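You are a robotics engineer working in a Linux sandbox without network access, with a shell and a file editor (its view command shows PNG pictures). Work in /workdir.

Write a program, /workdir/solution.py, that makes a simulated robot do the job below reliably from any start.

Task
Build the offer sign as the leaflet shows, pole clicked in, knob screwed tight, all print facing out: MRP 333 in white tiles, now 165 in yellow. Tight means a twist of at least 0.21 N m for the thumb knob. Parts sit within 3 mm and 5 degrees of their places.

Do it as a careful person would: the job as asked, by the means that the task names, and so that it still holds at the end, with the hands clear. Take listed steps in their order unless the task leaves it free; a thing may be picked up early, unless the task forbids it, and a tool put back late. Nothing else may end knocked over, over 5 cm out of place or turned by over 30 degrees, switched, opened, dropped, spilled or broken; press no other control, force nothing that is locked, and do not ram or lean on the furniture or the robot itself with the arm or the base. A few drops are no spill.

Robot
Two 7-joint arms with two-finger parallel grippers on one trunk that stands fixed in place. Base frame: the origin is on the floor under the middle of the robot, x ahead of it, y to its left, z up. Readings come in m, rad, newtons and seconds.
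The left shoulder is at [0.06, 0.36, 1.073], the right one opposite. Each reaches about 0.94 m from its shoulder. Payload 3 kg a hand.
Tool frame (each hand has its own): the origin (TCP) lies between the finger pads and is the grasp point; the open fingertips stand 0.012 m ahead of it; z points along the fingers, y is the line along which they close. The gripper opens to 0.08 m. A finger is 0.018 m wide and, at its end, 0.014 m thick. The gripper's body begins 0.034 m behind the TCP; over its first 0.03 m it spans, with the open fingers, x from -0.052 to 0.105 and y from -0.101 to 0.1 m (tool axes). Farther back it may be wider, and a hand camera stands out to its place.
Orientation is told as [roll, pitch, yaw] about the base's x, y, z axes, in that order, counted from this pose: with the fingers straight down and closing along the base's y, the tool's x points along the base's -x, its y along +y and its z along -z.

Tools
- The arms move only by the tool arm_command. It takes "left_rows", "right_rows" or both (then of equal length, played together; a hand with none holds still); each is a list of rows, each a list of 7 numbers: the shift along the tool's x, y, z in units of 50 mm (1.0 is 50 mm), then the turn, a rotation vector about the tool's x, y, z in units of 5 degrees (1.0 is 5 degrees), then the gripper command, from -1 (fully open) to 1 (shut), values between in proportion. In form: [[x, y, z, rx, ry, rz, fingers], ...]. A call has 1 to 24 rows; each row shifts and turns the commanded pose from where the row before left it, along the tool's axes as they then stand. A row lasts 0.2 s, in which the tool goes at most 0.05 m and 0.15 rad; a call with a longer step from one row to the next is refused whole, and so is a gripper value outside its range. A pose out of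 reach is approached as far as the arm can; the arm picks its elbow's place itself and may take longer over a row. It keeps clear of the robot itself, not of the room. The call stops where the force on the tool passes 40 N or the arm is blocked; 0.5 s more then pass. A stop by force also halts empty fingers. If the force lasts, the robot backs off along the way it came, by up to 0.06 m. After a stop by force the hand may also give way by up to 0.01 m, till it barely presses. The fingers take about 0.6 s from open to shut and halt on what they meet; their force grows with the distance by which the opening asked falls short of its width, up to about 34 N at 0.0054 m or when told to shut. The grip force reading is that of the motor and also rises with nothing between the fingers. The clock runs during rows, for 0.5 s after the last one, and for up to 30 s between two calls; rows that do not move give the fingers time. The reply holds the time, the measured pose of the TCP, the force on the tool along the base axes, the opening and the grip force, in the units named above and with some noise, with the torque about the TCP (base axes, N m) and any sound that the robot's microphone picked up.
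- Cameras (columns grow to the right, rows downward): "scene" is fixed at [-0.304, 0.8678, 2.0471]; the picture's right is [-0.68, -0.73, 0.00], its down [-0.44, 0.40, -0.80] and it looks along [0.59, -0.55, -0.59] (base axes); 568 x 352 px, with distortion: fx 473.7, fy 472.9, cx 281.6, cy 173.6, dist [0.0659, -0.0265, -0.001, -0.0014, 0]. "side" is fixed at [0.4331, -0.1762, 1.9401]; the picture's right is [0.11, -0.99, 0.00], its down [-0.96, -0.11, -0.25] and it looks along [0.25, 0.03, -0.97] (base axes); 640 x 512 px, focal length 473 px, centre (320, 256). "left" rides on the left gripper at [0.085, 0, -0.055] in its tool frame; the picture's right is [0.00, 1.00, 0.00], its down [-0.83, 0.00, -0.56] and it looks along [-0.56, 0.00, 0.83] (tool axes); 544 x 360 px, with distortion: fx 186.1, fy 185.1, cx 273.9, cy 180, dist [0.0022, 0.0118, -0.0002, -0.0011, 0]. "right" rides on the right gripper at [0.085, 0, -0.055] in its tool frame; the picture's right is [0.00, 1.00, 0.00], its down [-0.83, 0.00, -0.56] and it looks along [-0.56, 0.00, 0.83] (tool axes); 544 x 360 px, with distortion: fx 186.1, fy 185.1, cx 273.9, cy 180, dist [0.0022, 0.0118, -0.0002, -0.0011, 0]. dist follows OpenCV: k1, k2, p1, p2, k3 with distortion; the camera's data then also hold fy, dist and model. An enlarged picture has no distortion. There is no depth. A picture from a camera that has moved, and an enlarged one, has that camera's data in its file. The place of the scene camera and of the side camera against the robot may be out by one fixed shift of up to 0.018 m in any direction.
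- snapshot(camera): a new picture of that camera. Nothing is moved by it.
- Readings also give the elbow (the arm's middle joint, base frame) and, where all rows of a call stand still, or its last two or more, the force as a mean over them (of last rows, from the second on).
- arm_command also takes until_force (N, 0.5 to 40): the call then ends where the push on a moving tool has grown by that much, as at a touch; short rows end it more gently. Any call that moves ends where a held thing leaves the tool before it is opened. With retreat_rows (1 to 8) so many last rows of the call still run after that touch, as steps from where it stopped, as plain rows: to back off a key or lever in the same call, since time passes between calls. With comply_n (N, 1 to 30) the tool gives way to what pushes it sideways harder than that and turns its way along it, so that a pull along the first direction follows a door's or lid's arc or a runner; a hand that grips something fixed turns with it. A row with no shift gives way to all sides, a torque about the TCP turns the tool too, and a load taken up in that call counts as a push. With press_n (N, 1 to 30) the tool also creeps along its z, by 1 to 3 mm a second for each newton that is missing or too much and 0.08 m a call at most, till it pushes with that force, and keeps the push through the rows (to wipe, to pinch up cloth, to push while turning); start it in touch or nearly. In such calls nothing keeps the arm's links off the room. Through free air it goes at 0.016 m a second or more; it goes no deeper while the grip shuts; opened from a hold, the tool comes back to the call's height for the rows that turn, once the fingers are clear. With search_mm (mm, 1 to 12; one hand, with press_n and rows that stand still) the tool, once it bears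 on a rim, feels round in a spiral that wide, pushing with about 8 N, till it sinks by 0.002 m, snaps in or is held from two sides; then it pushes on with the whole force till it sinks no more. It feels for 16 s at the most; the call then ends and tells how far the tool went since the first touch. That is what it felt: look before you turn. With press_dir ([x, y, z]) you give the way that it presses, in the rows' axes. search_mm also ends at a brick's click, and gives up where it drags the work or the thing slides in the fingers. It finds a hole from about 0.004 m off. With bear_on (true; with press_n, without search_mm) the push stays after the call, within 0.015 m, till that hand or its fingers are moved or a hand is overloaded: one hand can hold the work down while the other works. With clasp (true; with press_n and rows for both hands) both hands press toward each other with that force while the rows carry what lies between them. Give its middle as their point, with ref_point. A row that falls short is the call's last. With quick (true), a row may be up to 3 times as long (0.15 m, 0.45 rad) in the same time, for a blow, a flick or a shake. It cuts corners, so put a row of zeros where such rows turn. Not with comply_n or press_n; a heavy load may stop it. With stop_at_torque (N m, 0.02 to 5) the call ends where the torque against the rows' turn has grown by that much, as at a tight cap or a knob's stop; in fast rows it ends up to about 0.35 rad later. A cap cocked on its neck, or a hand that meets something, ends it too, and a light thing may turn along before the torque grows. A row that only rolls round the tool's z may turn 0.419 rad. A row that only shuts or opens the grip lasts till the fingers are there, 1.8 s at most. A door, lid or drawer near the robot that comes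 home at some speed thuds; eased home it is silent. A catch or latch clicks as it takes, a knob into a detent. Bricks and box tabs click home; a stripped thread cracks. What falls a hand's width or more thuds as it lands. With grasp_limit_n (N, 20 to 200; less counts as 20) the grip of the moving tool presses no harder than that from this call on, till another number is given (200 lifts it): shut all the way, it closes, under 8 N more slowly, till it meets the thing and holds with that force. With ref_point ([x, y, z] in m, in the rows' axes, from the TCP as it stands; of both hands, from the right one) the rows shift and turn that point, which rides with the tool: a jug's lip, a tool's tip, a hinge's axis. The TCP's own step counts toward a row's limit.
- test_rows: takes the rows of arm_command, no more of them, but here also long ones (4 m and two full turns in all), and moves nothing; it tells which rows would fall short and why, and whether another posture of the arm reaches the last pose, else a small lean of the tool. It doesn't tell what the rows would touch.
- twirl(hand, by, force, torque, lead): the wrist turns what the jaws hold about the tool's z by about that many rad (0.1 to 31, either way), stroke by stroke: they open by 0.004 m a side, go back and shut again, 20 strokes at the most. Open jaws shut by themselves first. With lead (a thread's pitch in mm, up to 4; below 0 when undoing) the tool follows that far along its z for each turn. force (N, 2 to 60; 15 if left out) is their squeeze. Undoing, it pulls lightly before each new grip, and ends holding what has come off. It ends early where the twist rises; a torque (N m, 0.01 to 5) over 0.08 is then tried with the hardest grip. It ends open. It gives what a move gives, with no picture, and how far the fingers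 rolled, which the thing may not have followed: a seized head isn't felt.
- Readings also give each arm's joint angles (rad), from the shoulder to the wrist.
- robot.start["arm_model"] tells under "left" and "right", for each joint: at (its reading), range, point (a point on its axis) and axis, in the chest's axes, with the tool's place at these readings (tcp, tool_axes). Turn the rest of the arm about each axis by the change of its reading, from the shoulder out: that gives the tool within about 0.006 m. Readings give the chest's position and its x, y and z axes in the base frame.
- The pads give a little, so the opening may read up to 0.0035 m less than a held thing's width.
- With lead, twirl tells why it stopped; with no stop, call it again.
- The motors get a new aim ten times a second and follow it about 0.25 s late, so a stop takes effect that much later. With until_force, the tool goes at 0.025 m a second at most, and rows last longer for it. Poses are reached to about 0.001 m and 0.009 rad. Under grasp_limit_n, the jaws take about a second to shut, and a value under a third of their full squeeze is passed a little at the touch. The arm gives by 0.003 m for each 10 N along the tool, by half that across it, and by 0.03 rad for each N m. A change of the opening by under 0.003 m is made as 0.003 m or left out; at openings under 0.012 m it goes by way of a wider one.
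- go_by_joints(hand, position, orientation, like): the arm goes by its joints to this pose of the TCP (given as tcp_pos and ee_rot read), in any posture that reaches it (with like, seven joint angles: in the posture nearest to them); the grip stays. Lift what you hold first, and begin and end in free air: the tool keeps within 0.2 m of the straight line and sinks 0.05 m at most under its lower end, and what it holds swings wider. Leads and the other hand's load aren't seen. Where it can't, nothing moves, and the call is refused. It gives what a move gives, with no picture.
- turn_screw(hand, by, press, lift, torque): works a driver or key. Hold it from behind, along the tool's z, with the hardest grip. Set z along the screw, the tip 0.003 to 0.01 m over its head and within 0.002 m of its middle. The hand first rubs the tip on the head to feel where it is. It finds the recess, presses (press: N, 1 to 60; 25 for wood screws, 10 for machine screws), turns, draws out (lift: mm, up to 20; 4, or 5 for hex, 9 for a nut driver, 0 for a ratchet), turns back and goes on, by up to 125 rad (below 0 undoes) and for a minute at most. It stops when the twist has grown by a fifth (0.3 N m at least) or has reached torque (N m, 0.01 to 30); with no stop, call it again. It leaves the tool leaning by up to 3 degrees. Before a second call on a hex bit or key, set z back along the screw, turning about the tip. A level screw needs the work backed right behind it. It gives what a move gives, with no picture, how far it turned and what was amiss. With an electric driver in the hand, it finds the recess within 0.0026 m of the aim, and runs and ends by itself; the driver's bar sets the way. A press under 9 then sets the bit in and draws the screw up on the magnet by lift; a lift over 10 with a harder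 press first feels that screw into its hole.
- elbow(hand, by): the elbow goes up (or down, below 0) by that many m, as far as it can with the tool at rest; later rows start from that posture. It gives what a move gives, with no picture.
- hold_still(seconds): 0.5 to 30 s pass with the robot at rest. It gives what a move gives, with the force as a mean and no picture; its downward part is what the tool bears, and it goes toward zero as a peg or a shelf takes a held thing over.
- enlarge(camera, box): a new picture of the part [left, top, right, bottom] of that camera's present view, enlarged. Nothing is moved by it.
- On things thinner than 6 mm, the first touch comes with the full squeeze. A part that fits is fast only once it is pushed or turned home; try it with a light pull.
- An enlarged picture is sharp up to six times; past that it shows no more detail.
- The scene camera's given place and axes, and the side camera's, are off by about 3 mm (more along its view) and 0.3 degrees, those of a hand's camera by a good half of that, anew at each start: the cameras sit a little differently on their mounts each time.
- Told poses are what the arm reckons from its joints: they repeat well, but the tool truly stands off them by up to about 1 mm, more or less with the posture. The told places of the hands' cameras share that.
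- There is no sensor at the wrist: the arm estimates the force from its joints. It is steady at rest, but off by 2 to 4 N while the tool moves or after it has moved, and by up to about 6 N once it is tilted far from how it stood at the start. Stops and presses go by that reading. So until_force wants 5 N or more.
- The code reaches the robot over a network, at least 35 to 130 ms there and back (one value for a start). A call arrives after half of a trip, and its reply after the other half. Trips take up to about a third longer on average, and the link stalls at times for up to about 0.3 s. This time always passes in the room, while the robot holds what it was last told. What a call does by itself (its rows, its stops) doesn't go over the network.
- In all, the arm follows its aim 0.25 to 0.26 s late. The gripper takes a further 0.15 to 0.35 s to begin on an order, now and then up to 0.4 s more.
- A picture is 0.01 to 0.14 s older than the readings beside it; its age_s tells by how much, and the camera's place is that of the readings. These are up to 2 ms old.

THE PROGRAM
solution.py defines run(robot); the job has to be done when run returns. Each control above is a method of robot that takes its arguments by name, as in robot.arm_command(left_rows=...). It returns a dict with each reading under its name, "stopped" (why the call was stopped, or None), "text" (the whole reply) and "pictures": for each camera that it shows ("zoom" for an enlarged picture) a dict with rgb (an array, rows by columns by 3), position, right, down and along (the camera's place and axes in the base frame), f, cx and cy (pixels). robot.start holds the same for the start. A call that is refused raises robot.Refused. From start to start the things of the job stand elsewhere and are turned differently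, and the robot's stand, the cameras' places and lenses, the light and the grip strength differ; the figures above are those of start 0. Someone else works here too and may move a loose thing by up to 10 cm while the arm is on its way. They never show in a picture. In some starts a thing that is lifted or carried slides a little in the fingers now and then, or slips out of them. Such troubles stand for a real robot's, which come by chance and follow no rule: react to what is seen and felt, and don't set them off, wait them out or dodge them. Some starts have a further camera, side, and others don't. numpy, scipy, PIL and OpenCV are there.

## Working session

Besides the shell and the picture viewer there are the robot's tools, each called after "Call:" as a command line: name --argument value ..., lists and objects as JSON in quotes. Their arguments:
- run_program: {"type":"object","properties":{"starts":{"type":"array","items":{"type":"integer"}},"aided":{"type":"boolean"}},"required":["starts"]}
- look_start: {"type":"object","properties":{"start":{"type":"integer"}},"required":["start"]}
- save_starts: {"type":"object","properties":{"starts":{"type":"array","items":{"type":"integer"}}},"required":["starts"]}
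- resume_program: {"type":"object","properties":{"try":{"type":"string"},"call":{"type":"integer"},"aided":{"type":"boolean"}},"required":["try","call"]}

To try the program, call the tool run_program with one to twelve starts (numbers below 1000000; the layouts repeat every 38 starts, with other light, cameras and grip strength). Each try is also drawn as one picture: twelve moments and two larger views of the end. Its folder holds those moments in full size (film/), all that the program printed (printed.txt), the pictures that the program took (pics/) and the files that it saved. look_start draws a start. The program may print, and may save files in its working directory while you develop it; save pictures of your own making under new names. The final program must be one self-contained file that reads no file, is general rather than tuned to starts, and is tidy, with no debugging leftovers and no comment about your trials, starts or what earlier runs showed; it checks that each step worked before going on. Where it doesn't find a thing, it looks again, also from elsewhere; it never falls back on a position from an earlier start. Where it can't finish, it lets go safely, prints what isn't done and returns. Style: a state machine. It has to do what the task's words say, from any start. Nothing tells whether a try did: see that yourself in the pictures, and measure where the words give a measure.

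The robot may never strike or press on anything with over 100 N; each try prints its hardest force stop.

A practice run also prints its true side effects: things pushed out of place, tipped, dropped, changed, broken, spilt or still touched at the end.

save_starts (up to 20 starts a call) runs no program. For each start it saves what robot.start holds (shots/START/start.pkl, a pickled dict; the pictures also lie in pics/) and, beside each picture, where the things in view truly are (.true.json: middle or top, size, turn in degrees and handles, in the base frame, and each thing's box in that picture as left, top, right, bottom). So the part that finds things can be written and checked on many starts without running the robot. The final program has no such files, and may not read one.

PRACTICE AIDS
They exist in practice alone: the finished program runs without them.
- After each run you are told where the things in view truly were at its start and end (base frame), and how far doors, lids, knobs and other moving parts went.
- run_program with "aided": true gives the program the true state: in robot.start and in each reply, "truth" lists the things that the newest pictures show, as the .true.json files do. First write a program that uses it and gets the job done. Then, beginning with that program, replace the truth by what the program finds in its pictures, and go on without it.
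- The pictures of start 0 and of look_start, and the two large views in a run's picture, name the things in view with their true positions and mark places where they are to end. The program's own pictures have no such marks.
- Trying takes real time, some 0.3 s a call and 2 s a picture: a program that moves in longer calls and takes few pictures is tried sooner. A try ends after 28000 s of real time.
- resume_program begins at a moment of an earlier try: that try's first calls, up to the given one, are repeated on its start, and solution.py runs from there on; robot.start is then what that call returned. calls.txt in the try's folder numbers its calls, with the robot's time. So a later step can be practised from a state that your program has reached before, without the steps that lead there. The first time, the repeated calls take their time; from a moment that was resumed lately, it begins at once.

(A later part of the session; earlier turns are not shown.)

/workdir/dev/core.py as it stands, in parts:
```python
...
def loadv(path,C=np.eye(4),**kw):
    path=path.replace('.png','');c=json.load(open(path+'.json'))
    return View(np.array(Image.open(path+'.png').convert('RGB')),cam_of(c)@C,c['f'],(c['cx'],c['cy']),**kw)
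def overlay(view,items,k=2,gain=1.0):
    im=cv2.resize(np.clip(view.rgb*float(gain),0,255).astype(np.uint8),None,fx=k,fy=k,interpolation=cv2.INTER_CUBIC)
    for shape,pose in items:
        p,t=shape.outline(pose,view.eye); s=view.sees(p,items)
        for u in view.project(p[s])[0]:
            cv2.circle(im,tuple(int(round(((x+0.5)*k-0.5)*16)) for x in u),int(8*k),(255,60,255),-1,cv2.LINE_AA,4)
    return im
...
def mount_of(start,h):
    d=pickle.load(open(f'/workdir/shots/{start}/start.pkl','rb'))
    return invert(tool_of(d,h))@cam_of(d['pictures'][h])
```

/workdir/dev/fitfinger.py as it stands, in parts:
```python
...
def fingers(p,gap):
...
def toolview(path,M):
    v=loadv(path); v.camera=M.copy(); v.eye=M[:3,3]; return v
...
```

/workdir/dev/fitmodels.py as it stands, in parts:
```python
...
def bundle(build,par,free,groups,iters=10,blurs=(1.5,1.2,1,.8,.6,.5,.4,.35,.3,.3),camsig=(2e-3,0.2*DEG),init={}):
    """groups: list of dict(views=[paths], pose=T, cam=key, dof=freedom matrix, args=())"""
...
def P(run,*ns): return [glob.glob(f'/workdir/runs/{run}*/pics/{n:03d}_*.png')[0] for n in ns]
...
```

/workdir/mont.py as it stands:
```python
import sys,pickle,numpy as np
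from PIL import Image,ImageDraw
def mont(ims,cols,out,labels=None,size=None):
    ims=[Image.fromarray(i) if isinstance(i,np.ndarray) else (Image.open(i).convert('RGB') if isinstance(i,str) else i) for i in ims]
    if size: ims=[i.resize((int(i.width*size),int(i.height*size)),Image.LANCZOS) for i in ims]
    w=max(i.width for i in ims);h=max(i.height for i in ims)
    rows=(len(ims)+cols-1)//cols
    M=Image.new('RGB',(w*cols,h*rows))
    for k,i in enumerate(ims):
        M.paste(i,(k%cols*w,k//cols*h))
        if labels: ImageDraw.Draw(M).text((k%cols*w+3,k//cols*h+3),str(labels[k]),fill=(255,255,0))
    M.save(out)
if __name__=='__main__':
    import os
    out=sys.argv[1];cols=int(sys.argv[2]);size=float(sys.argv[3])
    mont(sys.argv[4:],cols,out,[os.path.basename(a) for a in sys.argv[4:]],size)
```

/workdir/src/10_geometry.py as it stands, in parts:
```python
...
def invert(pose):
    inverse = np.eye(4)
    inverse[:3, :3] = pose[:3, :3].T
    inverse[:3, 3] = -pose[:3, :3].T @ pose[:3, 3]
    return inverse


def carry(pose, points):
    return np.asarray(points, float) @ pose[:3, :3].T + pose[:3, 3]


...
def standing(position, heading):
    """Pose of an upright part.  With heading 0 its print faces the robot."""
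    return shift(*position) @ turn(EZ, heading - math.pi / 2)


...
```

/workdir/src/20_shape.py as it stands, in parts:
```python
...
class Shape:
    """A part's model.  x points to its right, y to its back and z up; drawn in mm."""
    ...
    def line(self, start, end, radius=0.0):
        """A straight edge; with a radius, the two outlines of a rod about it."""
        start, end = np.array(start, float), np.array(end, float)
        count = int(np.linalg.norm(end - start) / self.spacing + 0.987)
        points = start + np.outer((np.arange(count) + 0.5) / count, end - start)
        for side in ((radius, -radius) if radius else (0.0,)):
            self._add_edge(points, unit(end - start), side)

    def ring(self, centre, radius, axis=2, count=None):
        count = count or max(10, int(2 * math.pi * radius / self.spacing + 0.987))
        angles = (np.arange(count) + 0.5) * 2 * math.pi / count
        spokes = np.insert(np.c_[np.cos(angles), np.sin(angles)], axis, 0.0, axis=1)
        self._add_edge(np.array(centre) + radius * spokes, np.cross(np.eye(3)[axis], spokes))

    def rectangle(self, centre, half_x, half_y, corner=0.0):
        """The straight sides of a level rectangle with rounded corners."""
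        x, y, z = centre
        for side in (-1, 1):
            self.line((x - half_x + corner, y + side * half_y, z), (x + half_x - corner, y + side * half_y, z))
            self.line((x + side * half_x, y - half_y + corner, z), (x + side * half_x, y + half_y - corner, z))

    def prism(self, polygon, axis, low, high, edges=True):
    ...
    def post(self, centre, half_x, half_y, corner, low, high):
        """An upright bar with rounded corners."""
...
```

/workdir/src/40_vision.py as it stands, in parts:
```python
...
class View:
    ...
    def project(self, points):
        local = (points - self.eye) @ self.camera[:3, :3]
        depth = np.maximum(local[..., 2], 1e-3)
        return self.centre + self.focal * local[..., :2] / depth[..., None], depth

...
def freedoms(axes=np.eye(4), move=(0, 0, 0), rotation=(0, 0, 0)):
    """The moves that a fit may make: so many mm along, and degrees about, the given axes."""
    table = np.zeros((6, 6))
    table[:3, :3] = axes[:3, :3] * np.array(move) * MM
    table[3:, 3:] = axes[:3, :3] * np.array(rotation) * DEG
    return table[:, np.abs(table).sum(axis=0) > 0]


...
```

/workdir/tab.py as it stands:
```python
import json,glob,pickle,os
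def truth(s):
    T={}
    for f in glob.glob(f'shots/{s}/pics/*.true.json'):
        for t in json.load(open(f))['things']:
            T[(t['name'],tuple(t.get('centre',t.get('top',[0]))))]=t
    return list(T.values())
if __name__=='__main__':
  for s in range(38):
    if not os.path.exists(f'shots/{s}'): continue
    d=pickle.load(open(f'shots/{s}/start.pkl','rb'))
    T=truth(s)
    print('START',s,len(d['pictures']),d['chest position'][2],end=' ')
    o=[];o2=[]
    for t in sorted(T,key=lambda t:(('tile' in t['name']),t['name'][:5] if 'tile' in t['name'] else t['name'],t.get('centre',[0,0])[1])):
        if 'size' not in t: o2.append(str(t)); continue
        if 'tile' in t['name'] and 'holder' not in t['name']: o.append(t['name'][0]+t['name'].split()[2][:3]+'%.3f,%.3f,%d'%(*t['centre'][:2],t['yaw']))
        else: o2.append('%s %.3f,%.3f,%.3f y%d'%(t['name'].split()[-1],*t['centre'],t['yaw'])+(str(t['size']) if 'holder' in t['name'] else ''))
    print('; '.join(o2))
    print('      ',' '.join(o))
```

View /workdir/v/b.png

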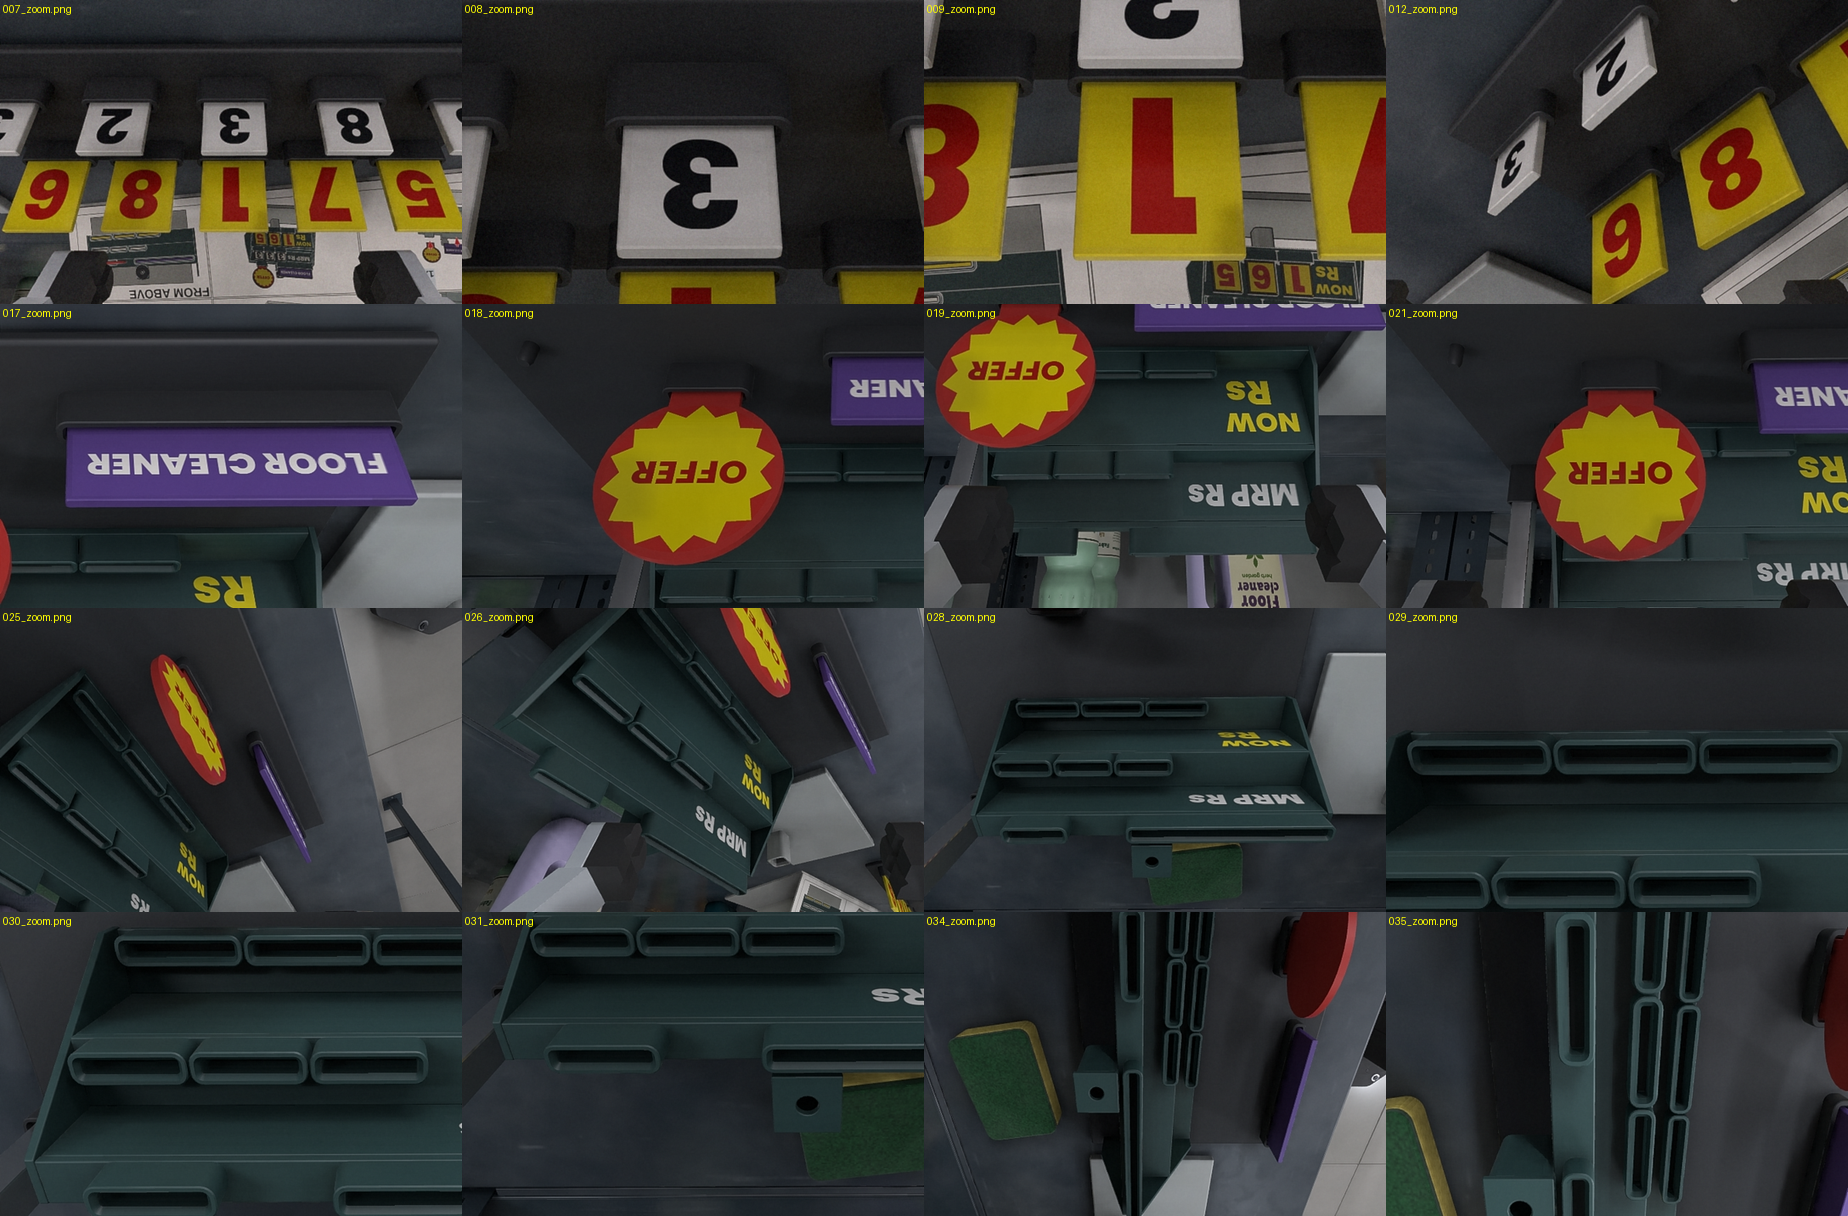

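```bash
cd /workdir && cat > dev/fitframe.py <<'E'
import sys; sys.path.insert(0,'dev'); sys.path.insert(0,'.')
from fitfinger import *
FP=dict(x=8.82,a0=9.43,b0=14.33,zt=9.3,zb=-5.82,f=8.0,xs=9.0,zs=-6.33,f1=17.07,f2=13.06,o0=15.65,o1=24.94)
def calib(start,h,paths):
    M=mount_of(start,h)
    m=fit(fingers(FP,80),np.eye(4),[toolview(p,M) for p in paths],freedoms(M,(3,3,5),(.3,.3,.3)),pivot=M[:3,3],tries=20)
    return invert(M)@invert(m.pose)@M
CAL={'a':calib(0,'right',['runs/011_start0/pics/%03d_zoom'%n for n in(10,11)]),'c':calib(21,'right',P('010',4,5)),'d':calib(22,'right',P('012',3,4)),'l':calib(22,'left',P('012',1,2))}
def frame(p):
    S=Shape(); W=p['W']; Wi=W-p['wall']
    poly=[(p['yf'],0),(p['yb'],0),(p['yb'],p['zb']),(p['yt1'],p['z3']),(p['yt0'],p['z3']),(p['yf'],p['zf'])]
    S.prism(poly,0,-W,-Wi); S.prism(poly,0,Wi,W)
    for y0,y1,z0,z1 in [(p['yf'],p['r1']+p['t'],p['z1']-p['t'],p['z1']),(p['r1'],p['r1']+p['t'],p['z1'],p['z2']),(p['r1'],p['r2']+p['t'],p['z2']-p['t'],p['z2']),(p['r2'],p['r2']+p['t'],p['z2'],p['z3']),(p['r2'],p['yt1'],p['z3']-p['t'],p['z3'])]:
        S.box((-Wi,Wi),(y0,y1),(z0,z1),edges=False)
    for y,z in [(p['yf'],p['z1']),(p['r1'],p['z1']),(p['r1'],p['z2']),(p['r2'],p['z2']),(p['r2'],p['z3']),(p['yt1'],p['z3']),(p['yt1'],p['z3']-p['t']),(p['r2']+p['t'],p['z2']-p['t']),(p['r1']+p['t'],p['z1']-p['t'])]:
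        S.line((-Wi,y,z),(Wi,y,z))
    def slot(x,y,w,z0,z1):
        S.post((x,y),w/2+p['so'],2+p['so'],p['sc'],z0,z1); S.rectangle((x,y,z1),w/2+p['si'],2+p['si'],2.1)
    for k in(-1,0,1):
        slot(p['xy']+k*p['py'],p['Yy'],40,p['z1'],p['Zy']); slot(p['xw']+k*p['pw'],p['Yw'],30,p['z2'],p['Zw'])
    slot(p['xp'],p['Yt'],110,p['z3'],p['Zt']); slot(p['xd'],p['Yt'],p['wd'],p['z3'],p['Zt'])
    S.post((0,0),p['sl'],p['sl'],p['slc'],p['sl0'],p['cap']-p['t']); S.box((-p['sl'],p['sl']),(-p['sl'],p['sl']),(p['cap']-p['t'],p['cap'])); S.ring((0,0,p['cap']),p['hole'],count=12)
    return S
def cv(paths,c): return [loadv(p,CAL[c]) for p in paths]
if __name__=='__main__':
    par=dict(W=107,wall=3,yf=-73,yb=11.7,zb=30.6,zf=16,yt0=-24.8,yt1=-12,z1=4.1,z2=65.2,z3=105,r1=-48.7,r2=-24.8,t=3,so=3.7,si=2.3,sc=3.5,xy=30.3,py=48,Yy=-66.5,Zy=20,xw=44.3,pw=38,Yw=-42.7,Zw=80.5,xp=-43.3,xd=68,wd=30,Yt=-18,Zt=120.5,sl=12,slc=3,sl0=69.2,cap=119.5,hole=3.8)
    F=freedoms(move=(5,5,1),rotation=(0.1,0.1,3))
    G=[dict(views=cv(P('005',4,5,6),'a'),pose=standing((0.8455,-0.354,0.884),0),cam='a',dof=F),
       dict(views=cv(P('005',9,10,11),'a'),pose=standing((0.8455,-0.354,0.884),0),cam='a',dof=F),
       dict(views=P('006',5,6,9,10,12,13,20,21),pose=standing((0.617,-0.2325,0.884),math.pi),cam='b',dof=F),
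       dict(views=cv(P('010',32,38,41,44),'c'),pose=standing((0.696,-0.303,0.884),0),cam='c',dof=F),
       dict(views=cv(P('012',28,29,30,31,19,26),'d'),pose=standing((0.745,-0.203,0.884),0),cam='d',dof=F),
       dict(views=cv(P('012',34,35),'d'),pose=standing((0.745,-0.203,0.884),0),cam='d',dof=F)]
    for g in G:
        m=fit(frame(par),g['pose'],[loadv(p) if isinstance(p,str) else p for p in g['views']],F); g['pose']=m.pose; print(round(m.score,2),end=' ')
    par=bundle(frame,par,[k for k in par if k not in('so','si','sc','slc')],G,iters=4,blurs=(.6,.5,.4,.3),camsig=(0.7e-3,0.2*DEG))
    par=bundle(frame,par,list(par),G,iters=6,blurs=(.3,.3,.25,.2),camsig=(0.7e-3,0.2*DEG))
    S=frame(par)
    mont([overlay(G[a]['V'][b],[(S,G[a]['pose'])],gain=2.2) for a,b in [(4,2),(4,3),(5,1),(1,2)]],2,'v/a.png',size=0.85)
E
python3 dev/fitframe.py | tail -14
```

```text
pose [ 742.05 -203.26  883.38] 0.09 0.22
pose [ 742.62 -204.73  887.09] 0.3 0.49
scores [0.6  0.75 0.49 0.69 0.74 0.58 0.57 0.66 0.51 0.53 0.44 0.5  0.44 0.48 0.42 0.42 0.42 0.42 0.56 0.71 0.66 0.63 0.47 0.53 0.48 0.58]
{'W': (106.97, 0.08), 'wall': (2.84, 0.04), 'yf': (-71.77, 0.09), 'yb': (13.68, 0.13), 'zb': (30.82, 0.43), 'zf': (14.81, 0.24), 'yt0': (-24.14, 0.11), 'yt1': (-11.21, 0.06), 'z1': (2.72, 0.15), 'z2': (63.83, 0.14), 'z3': (104.65, 0.15), 'r1': (-47.92, 0.08), 'r2': (-24.33, 0.07), 't': (3.52, 0.04), 'so': (3.8, 0.02), 'si': (2.39, 0.02), 'sc': (4.19, 0.13), 'xy': (29.71, 0.06), 'py': (47.73, 0.07), 'Yy': (-65.19, 0.09), 'Zy': (17.98, 0.15), 'xw': (43.74, 0.05), 'pw': (38.28, 0.06), 'Yw': (-41.98, 0.07), 'Zw': (78.4, 0.15), 'xp': (-44.18, 0.06), 'xd': (67.53, 0.1), 'wd': (29.01, 0.19), 'Yt': (-17.98, 0.06), 'Zt': (119.83, 0.16), 'sl': (12.09, 0.03), 'slc': (4.03, 0.36), 'sl0': (68.62, 0.22), 'cap':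 (118.36, 0.16), 'hole': (3.75, 0.1)}
cam a [ 0.    0.03 -0.05] [-0.03 -0.06 -0.05]
cam b [-0.04 -0.02  0.69] [ 0.07 -0.01  0.02]
cam c [ 0.11 -0.09 -0.11] [ 0.08 -0.03  0.07]
cam d [-0.02 -0.1  -0.24] [ 0.02  0.05 -0.04]
pose [ 843.37 -352.78  885.48] 0.11 0.01
pose [ 843.65 -352.95  885.26] -0.03 0.13
pose [ 619.9  -232.47  884.85] -179.92 0.68
pose [ 694.7  -300.36  883.84] 0.07 0.56
pose [ 741.48 -203.13  883.47] 0.18 0.28
pose [ 742.3  -205.62  888.43] 0.35 0.75
```

View /workdir/v/a.png

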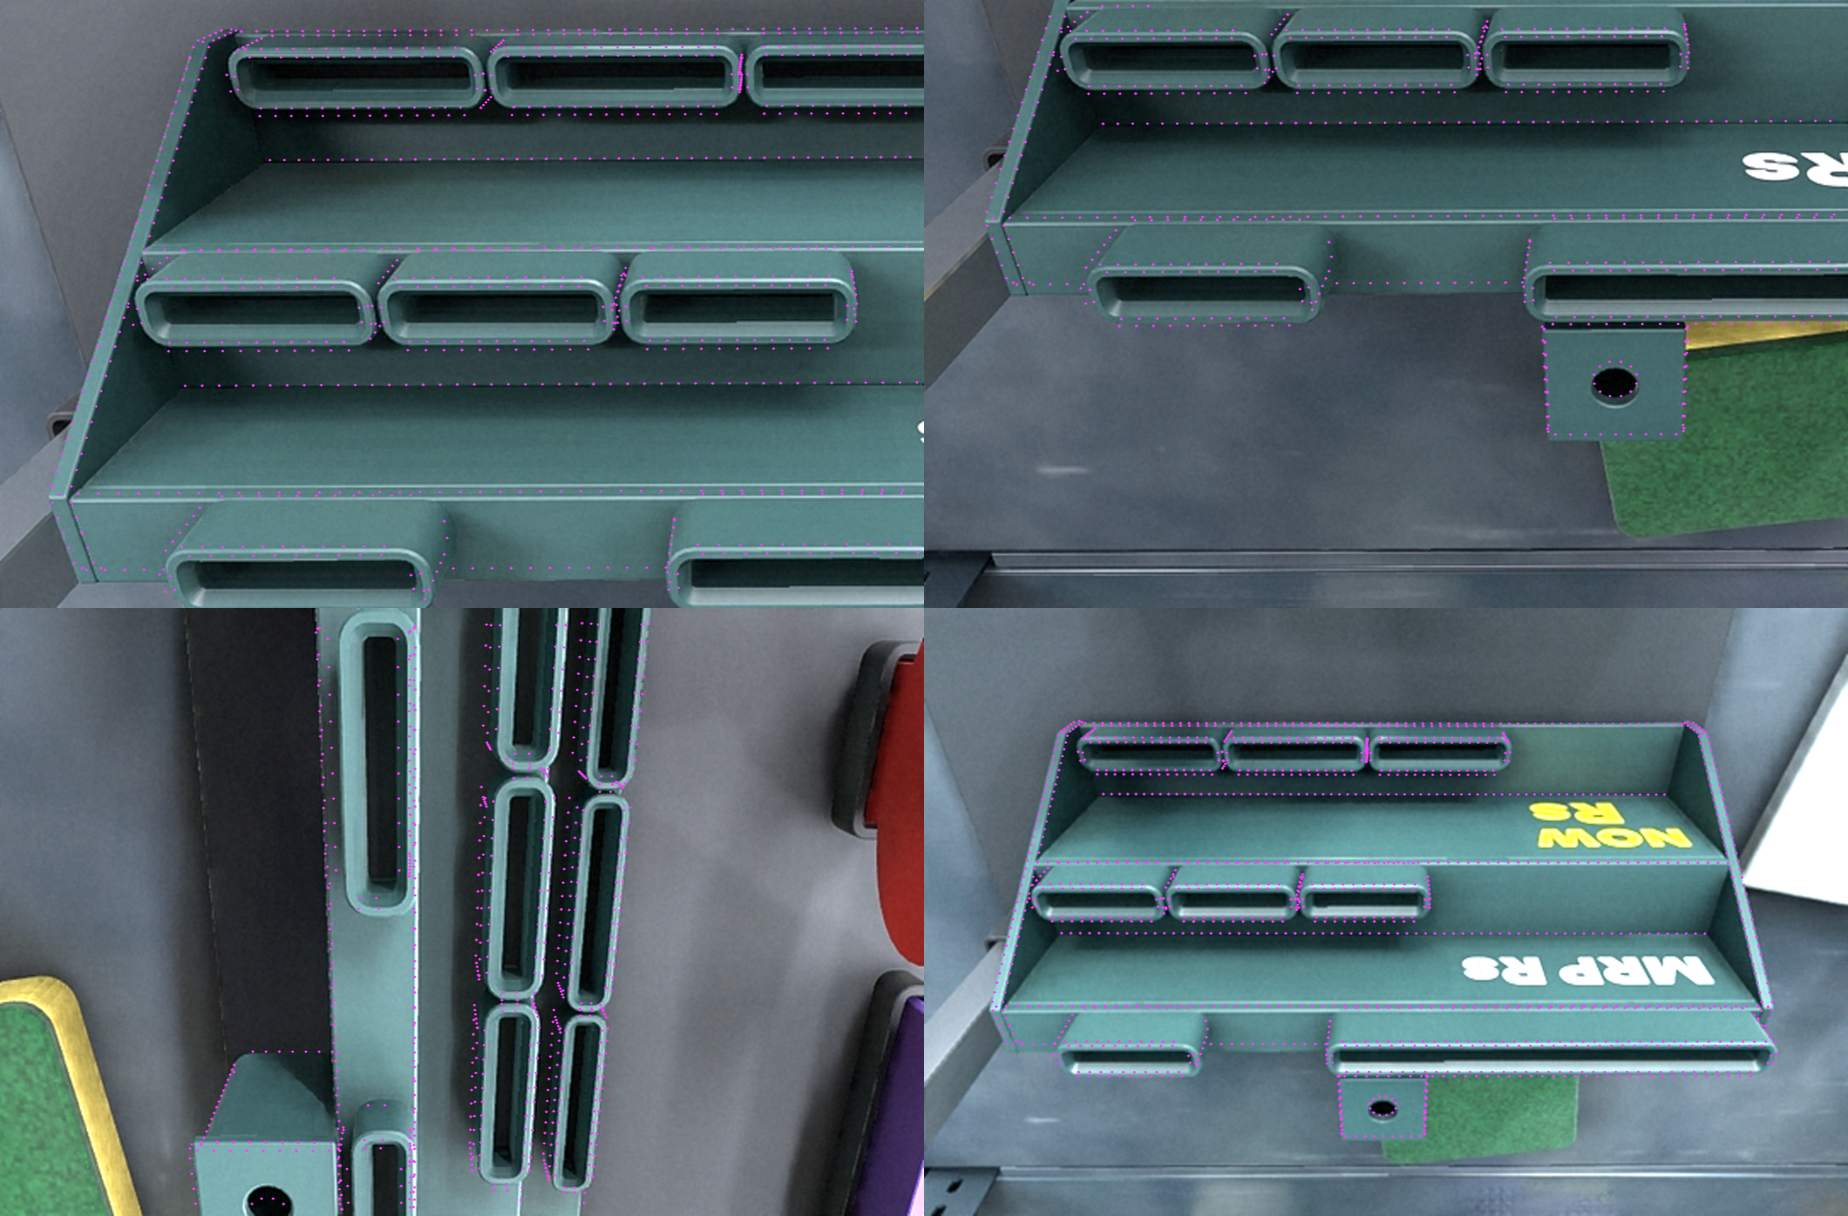

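```bash
cd /workdir && cat >> dev/core.py <<'E'
def rectify(view,pose,axis,level,us,vs,k=8,gain=1.0,grid=10):
    """picture of the plane coordinate[axis]=level of the pose; us,vs ranges in mm; second axis points up"""
    U,V=np.meshgrid(np.arange(us[0],us[1],1/k),np.arange(vs[1],vs[0],-1/k))
    p=np.insert(np.stack([U,V],-1),axis,level,axis=2)*MM
    px=view.project(carry(pose,p))[0].astype(np.float32)
    im=cv2.remap(np.clip(view.rgb*float(gain),0,255).astype(np.uint8),px,None,cv2.INTER_CUBIC)
    if grid:
        for u in range(int(math.ceil(us[0]/grid))*grid,int(us[1]),grid):
            for v in range(int(math.ceil(vs[0]/grid))*grid,int(vs[1]),grid): cv2.circle(im,(int((u-us[0])*k),int((vs[1]-v)*k)),1,(255,0,255),-1)
            cv2.putText(im,str(u),(int((u-us[0])*k)-8,10),0,.35,(255,255,0))
        for v in range(int(math.ceil(vs[0]/grid))*grid,int(vs[1]),grid): cv2.putText(im,str(v),(0,int((vs[1]-v)*k)+3),0,.35,(255,255,0))
    return im
E
cat > dev/t1.py <<'E'
import sys; sys.path.insert(0,'dev'); sys.path.insert(0,'.')
from fitframe import *
T=standing((0.7450,-0.203,0.884),0)
a,b,c,d=cv(P('012',31,35,30,29),'d')
ims=[]
for v in (a,b):
    ims.append(rectify(v,T,2,121,(-20,100),(-32,16),k=7.5,gain=2.4))
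for v in (c,b):
    ims.append(rectify(v,T,2,81,(-15,105),(-66,-18),k=7.5,gain=2.4))
for v in (d,b):
    ims.append(rectify(v,T,2,20,(-15,105),(-90,-42),k=7.5,gain=2.4))
mont(ims,2,'v/a.png')
E
python3 dev/t1.py
```

```text
(no output)
```

View /workdir/v/a.png

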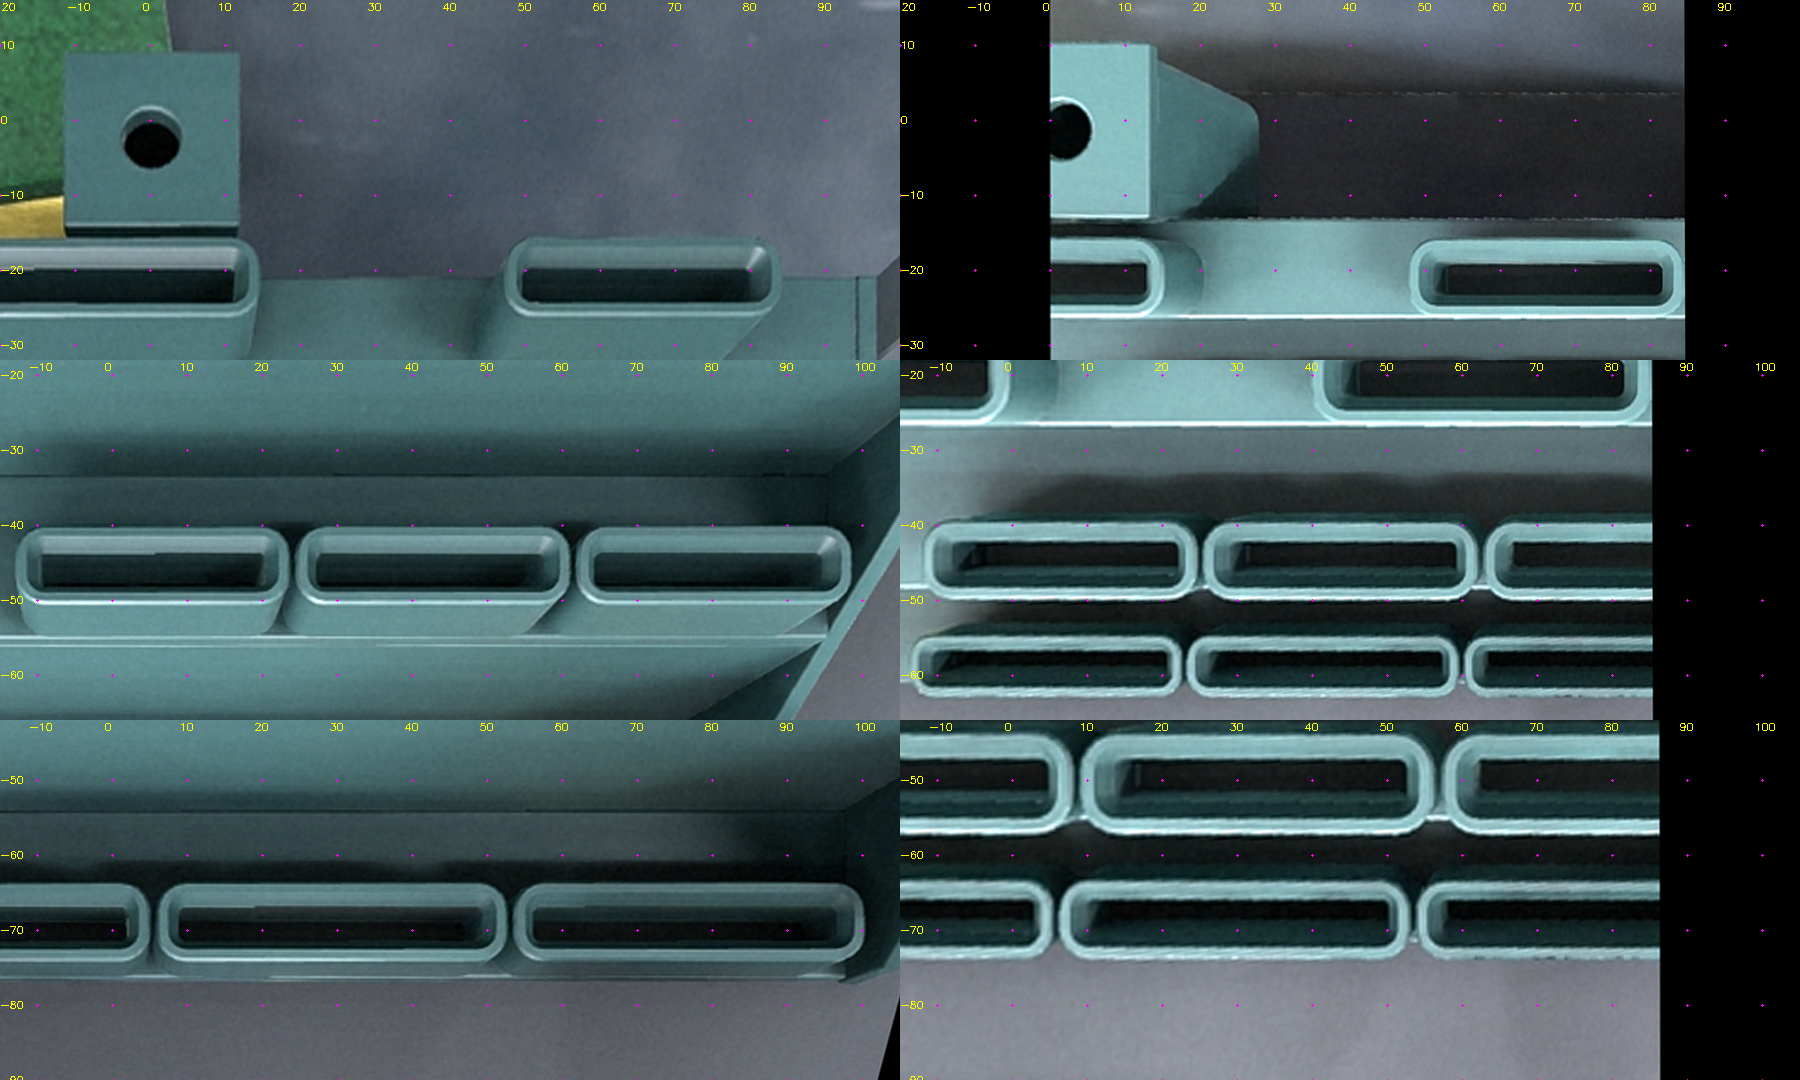

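```bash
cd /workdir && python3 - <<'E'
s=open('dev/fitframe.py').read()
i=s.index("if __name__")
s=s[:i].replace("2+p['si'],2.1)","2+p['si'],2.3)")+'''if __name__=='__main__':
    par=dict(W=107,wall=3,yf=-74.3,yb=11.7,zb=30.6,zf=16,yt0=-25.5,yt1=-11.3,z1=4,z2=64.5,z3=105.5,r1=-49.6,r2=-25.6,t=3,so=3.2,si=2.0,sc=4,xy=29.3,py=47.5,Yy=-68,Zy=19.5,xw=43,pw=37.5,Yw=-44,Zw=79.7,xp=-43.7,xd=65.5,wd=30,Yt=-20,Zt=121,sl=11.7,slc=4,sl0=69.2,cap=119,hole=4)
    F=freedoms(move=(2,2,0.6),rotation=(0.03,0.03,1))
    G=[dict(views=cv(P('005',4,5,6),'a'),pose=standing((0.8455,-0.353,0.884),0),cam='a',dof=F),
       dict(views=cv(P('005',9,10,11),'a'),pose=standing((0.8455,-0.353,0.884),0),cam='a',dof=F),
       dict(views=P('006',5,6,9,10,12,13,20,21),pose=standing((0.6185,-0.2325,0.884),math.pi),cam='b',dof=F),
       dict(views=cv(P('010',32,38,41,44),'c'),pose=standing((0.6955,-0.302,0.884),0),cam='c',dof=F),
       dict(views=cv(P('012',28,29,30,31,19,26),'d'),pose=standing((0.7442,-0.2032,0.884),0),cam='d',dof=F),
       dict(views=cv(P('012',34,35),'d'),pose=standing((0.7442,-0.2038,0.884),0),cam='d',dof=F)]
    for g in G:
        m=fit(frame(par),g['pose'],[loadv(p) if isinstance(p,str) else p for p in g['views']],F); g['pose']=m.pose; print(round(m.score,2),end=' ')
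    par=bundle(frame,par,'wall yf yb zb zf yt0 yt1 z1 z2 z3 r1 r2 t sl0'.split(),G,iters=5,blurs=(.6,.5,.4,.3),camsig=(0.5e-3,0.2*DEG))
    par=bundle(frame,par,[k for k in par if k not in('Zt','W')],G,iters=6,blurs=(.3,.3,.25,.2),camsig=(0.5e-3,0.2*DEG))
    S=frame(par)
    mont([overlay(G[a]['V'][b],[(S,G[a]['pose'])],gain=2.2) for a,b in [(4,2),(4,3),(5,1),(2,2)]],2,'v/a.png',size=0.85)
'''
open('dev/fitframe.py','w').write(s)
E
python3 dev/fitframe.py | tail -12
```

```text
scores [0.61 0.75 0.5  0.77 0.81 0.61 0.6  0.69 0.53 0.59 0.52 0.66 0.47 0.54 0.43 0.44 0.44 0.44 0.59 0.77 0.77 0.73 0.5  0.55 0.61 0.68]
{'wall': (2.83, 0.03), 'yf': (-73.49, 0.07), 'yb': (12.05, 0.12), 'zb': (29.57, 0.43), 'zf': (15.1, 0.2), 'yt0': (-25.7, 0.1), 'yt1': (-11.01, 0.05), 'z1': (3.48, 0.08), 'z2': (64.44, 0.05), 'z3': (105.54, 0.03), 'r1': (-49.69, 0.06), 'r2': (-25.79, 0.05), 't': (3.45, 0.04), 'so': (3.23, 0.01), 'si': (1.86, 0.01), 'sc': (3.51, 0.11), 'xy': (29.04, 0.05), 'py': (47.86, 0.05), 'Yy': (-67.87, 0.06), 'Zy': (19.5, 0.07), 'xw': (42.98, 0.04), 'pw': (37.95, 0.04), 'Yw': (-43.92, 0.05), 'Zw': (79.26, 0.05), 'xp': (-43.68, 0.05), 'xd': (65.97, 0.06), 'wd': (30.45, 0.11), 'Yt': (-20.16, 0.04), 'sl': (12.0, 0.03), 'slc': (5.0, 0.32), 'sl0': (69.35, 0.18), 'cap': (118.87, 0.05), 'hole': (3.8, 0.07)}
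cam a [ 0.   -0.06  0.03] [-0.17 -0.08 -0.01]
cam b [0.11 1.14 0.49] [ 0.29  0.02 -0.05]
cam c [ 0.16 -0.19 -0.06] [-0.1   0.05  0.29]
cam d [-0.1  -0.38 -0.09] [-0.08 -0.03 -0.02]
pose [ 845.33 -352.51  885.15] -0.18 0.04
pose [ 845.58 -352.57  884.76] 0.06 0.05
pose [ 617.82 -232.29  884.65] -179.8 0.04
pose [ 697.43 -302.06  885.35] -0.18 0.22
pose [ 743.7  -203.4   883.74] 0.07 0.05
pose [ 744.08 -203.6   883.85] 0.11 0.1
```

View /workdir/v/a.png

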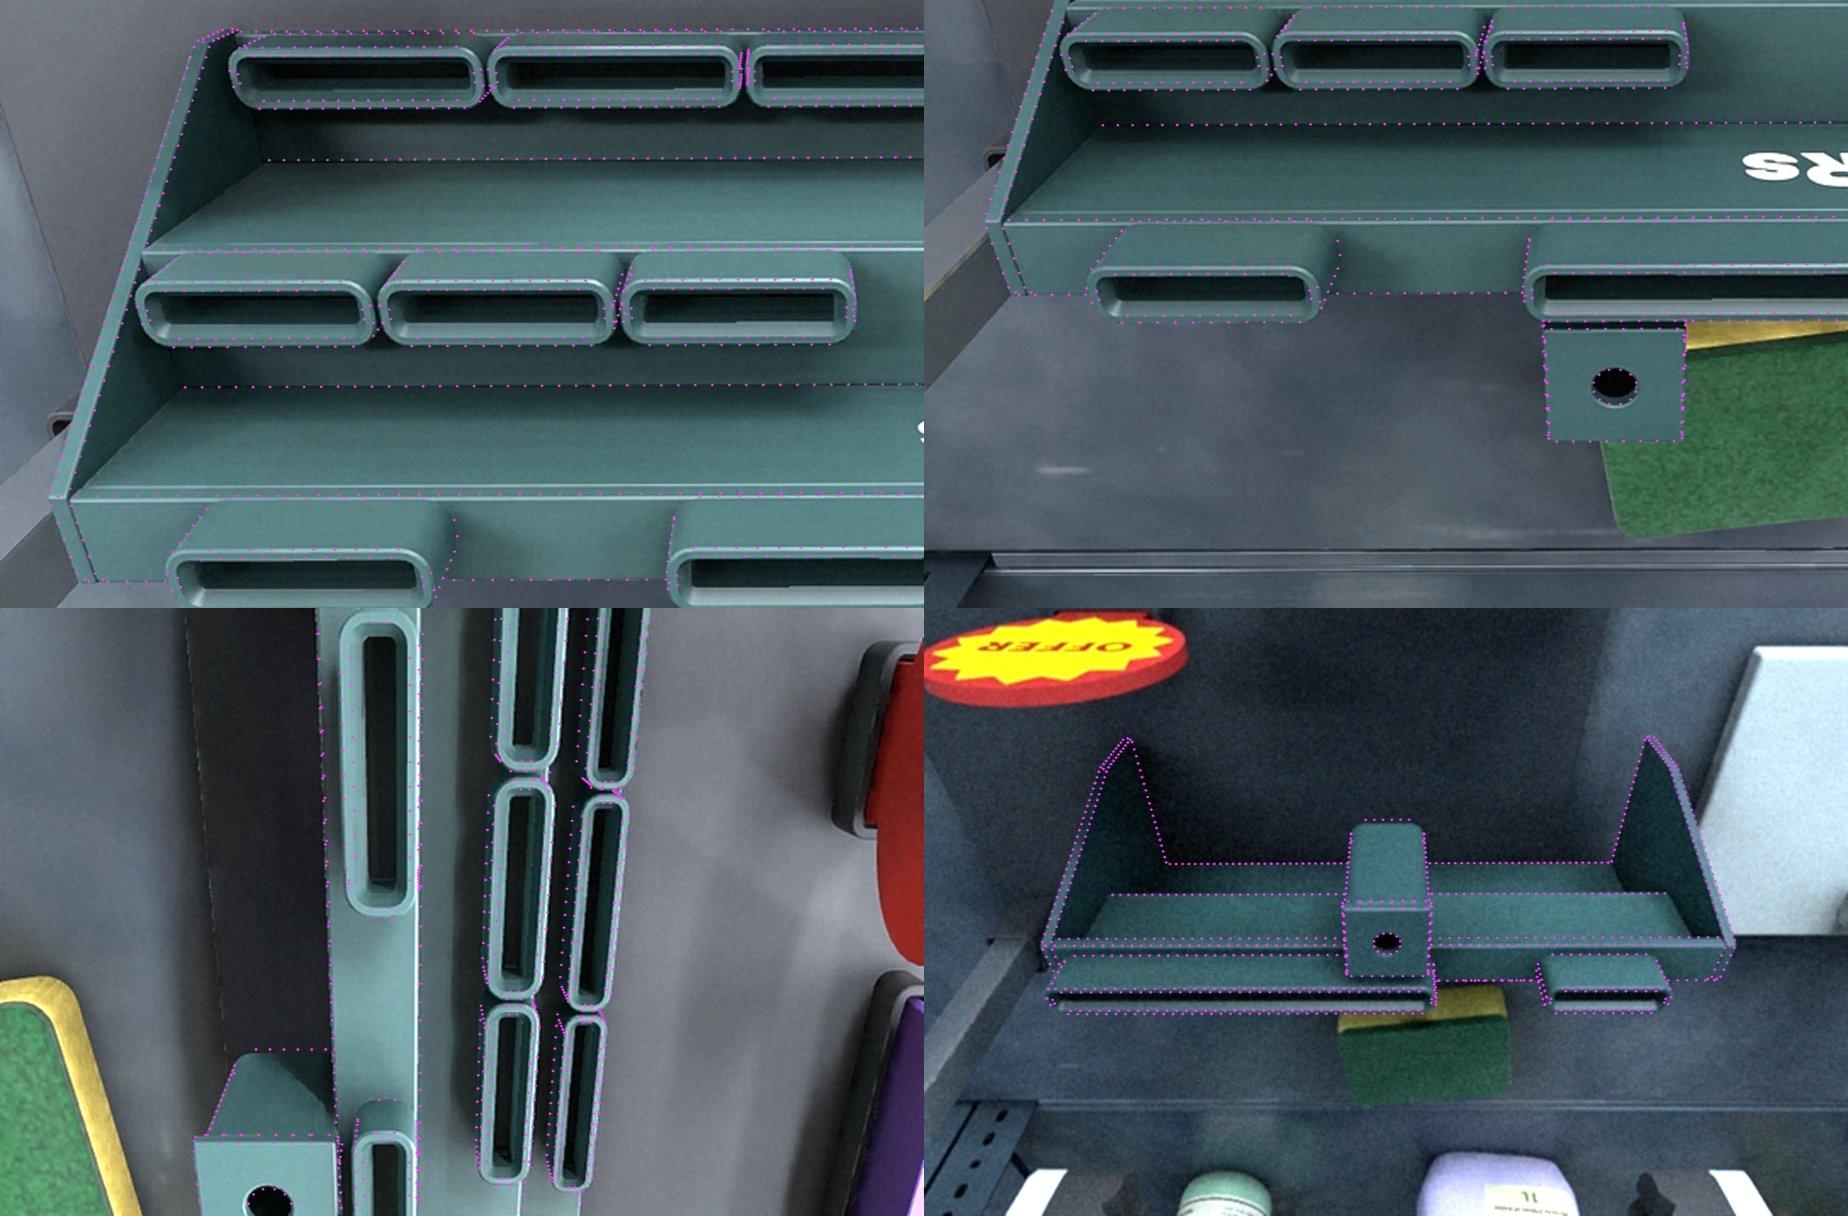

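```bash
cd /workdir
cat > dev/t1.py <<'E'
import sys; sys.path.insert(0,'dev'); sys.path.insert(0,'.')
from fitframe import *
ims=[]
a,b,c=cv(P('012',8,9,7),'l')
ims.append(rectify(a,standing((0.602,0.335,0.884),0),1,-2,(-30,30),(0,70),k=7,gain=1.6))
ims.append(rectify(b,standing((0.658,0.335,0.884),0),1,-2,(-30,30),(0,70),k=7,gain=1.6))
a,b,c=cv(P('012',17,18,21),'d')
ims.append(rectify(b,standing((0.615,-0.265,0.884),0),1,-2,(-42,42),(0,98),k=5,gain=1.6))
ims.append(rectify(c,standing((0.615,-0.265,0.884),0),1,-2,(-42,42),(0,98),k=5,gain=1.6))
mont(ims,4,'v/a.png')
im=rectify(a,standing((0.595,-0.155,0.884),0),1,-2,(-65,65),(0,50),k=7,gain=1.6)
A=np.array(Image.open('v/a.png')); B=np.zeros((im.shape[0],A.shape[1],3),np.uint8); B[:,:im.shape[1]]=im; Image.fromarray(np.vstack([A,B])).save('v/a.png')
E
python3 dev/t1.py
```

```text
(no output)
```

View /workdir/v/a.png

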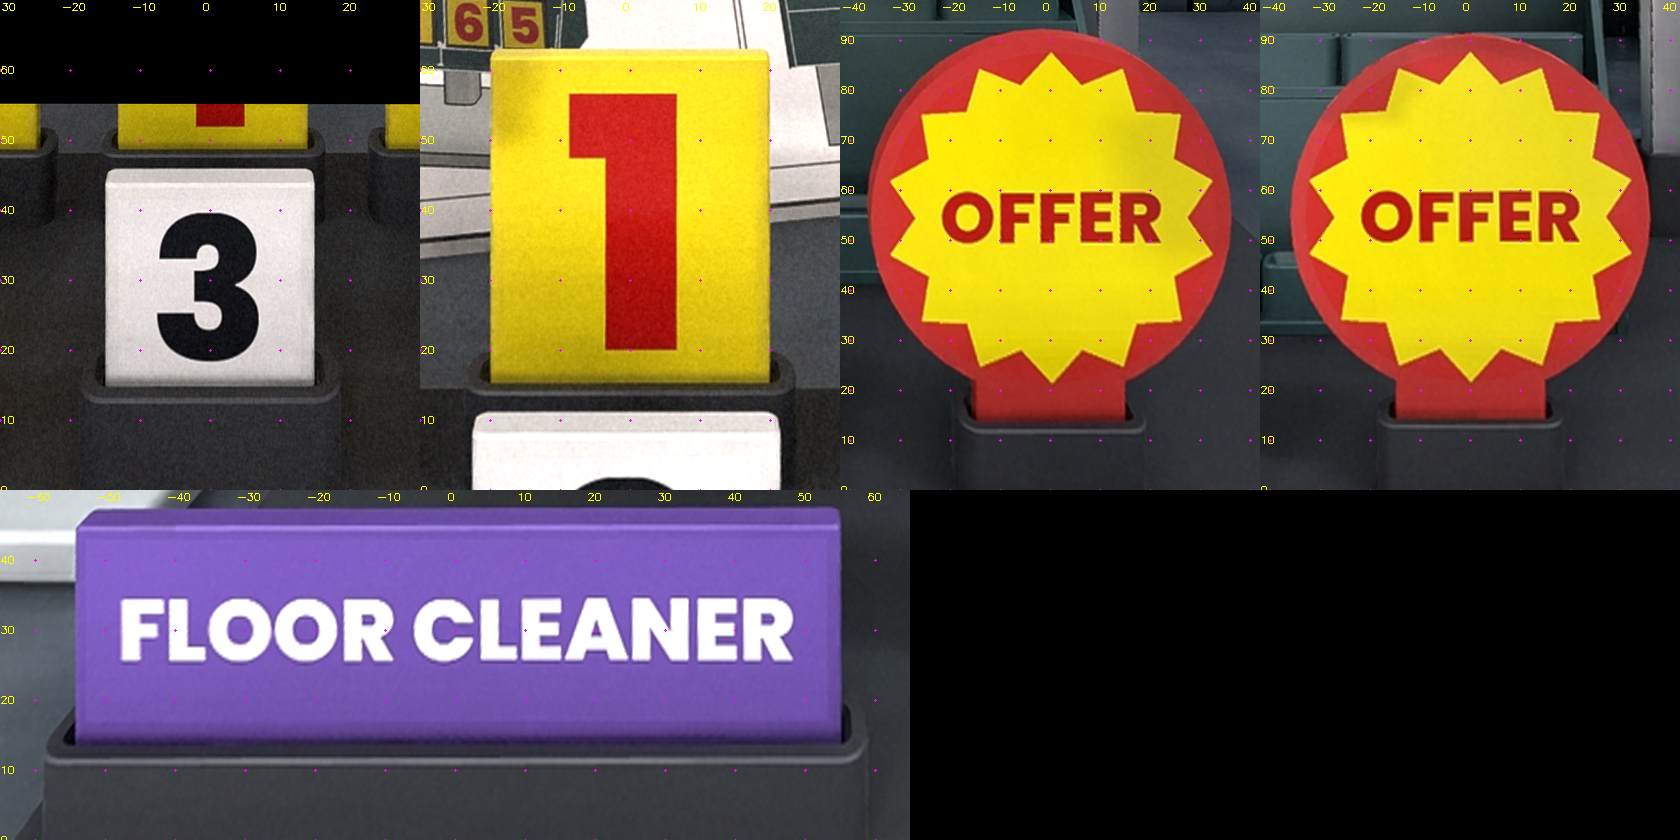

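```bash
cd /workdir && cat > dev/t1.py <<'E'
import sys; sys.path.insert(0,'dev'); sys.path.insert(0,'.')
from core import *
from mont import mont
from tab import truth
for t in truth(37):
    if t['name'].endswith(('leaflet','card')): print(t)
ims=[]
for s in (0,20,21,29):
    T=truth(s); one=[t for t in T if 'one' in t['name']][0]['centre']
    v=loadv(f'shots/{s}/pics/000_side')
    ims.append(rectify(v,standing((one[0]-0.028,one[1],0.876),0),2,0,(-350,1000),(-150,500),k=0.66,gain=1.7,grid=100))
mont(ims,2,'v/a.png')
E
python3 dev/t1.py
```

```text
{'name': 'price card', 'centre': [0.866, 0.339, 1.214], 'size': [0.1, 0.07, 0.001], 'yaw': -90.0, 'tilt': 90, 'foot_top_z': [1.176, 1.251]}
{'name': 'offer sign leaflet', 'centre': [0.78, 0.292, 1.009], 'size': [0.42, 0.193, 0.265], 'yaw': -78.0, 'tilt': 0, 'foot_top_z': [0.876, 1.141], 'box': [151, 116, 482, 334]}
```

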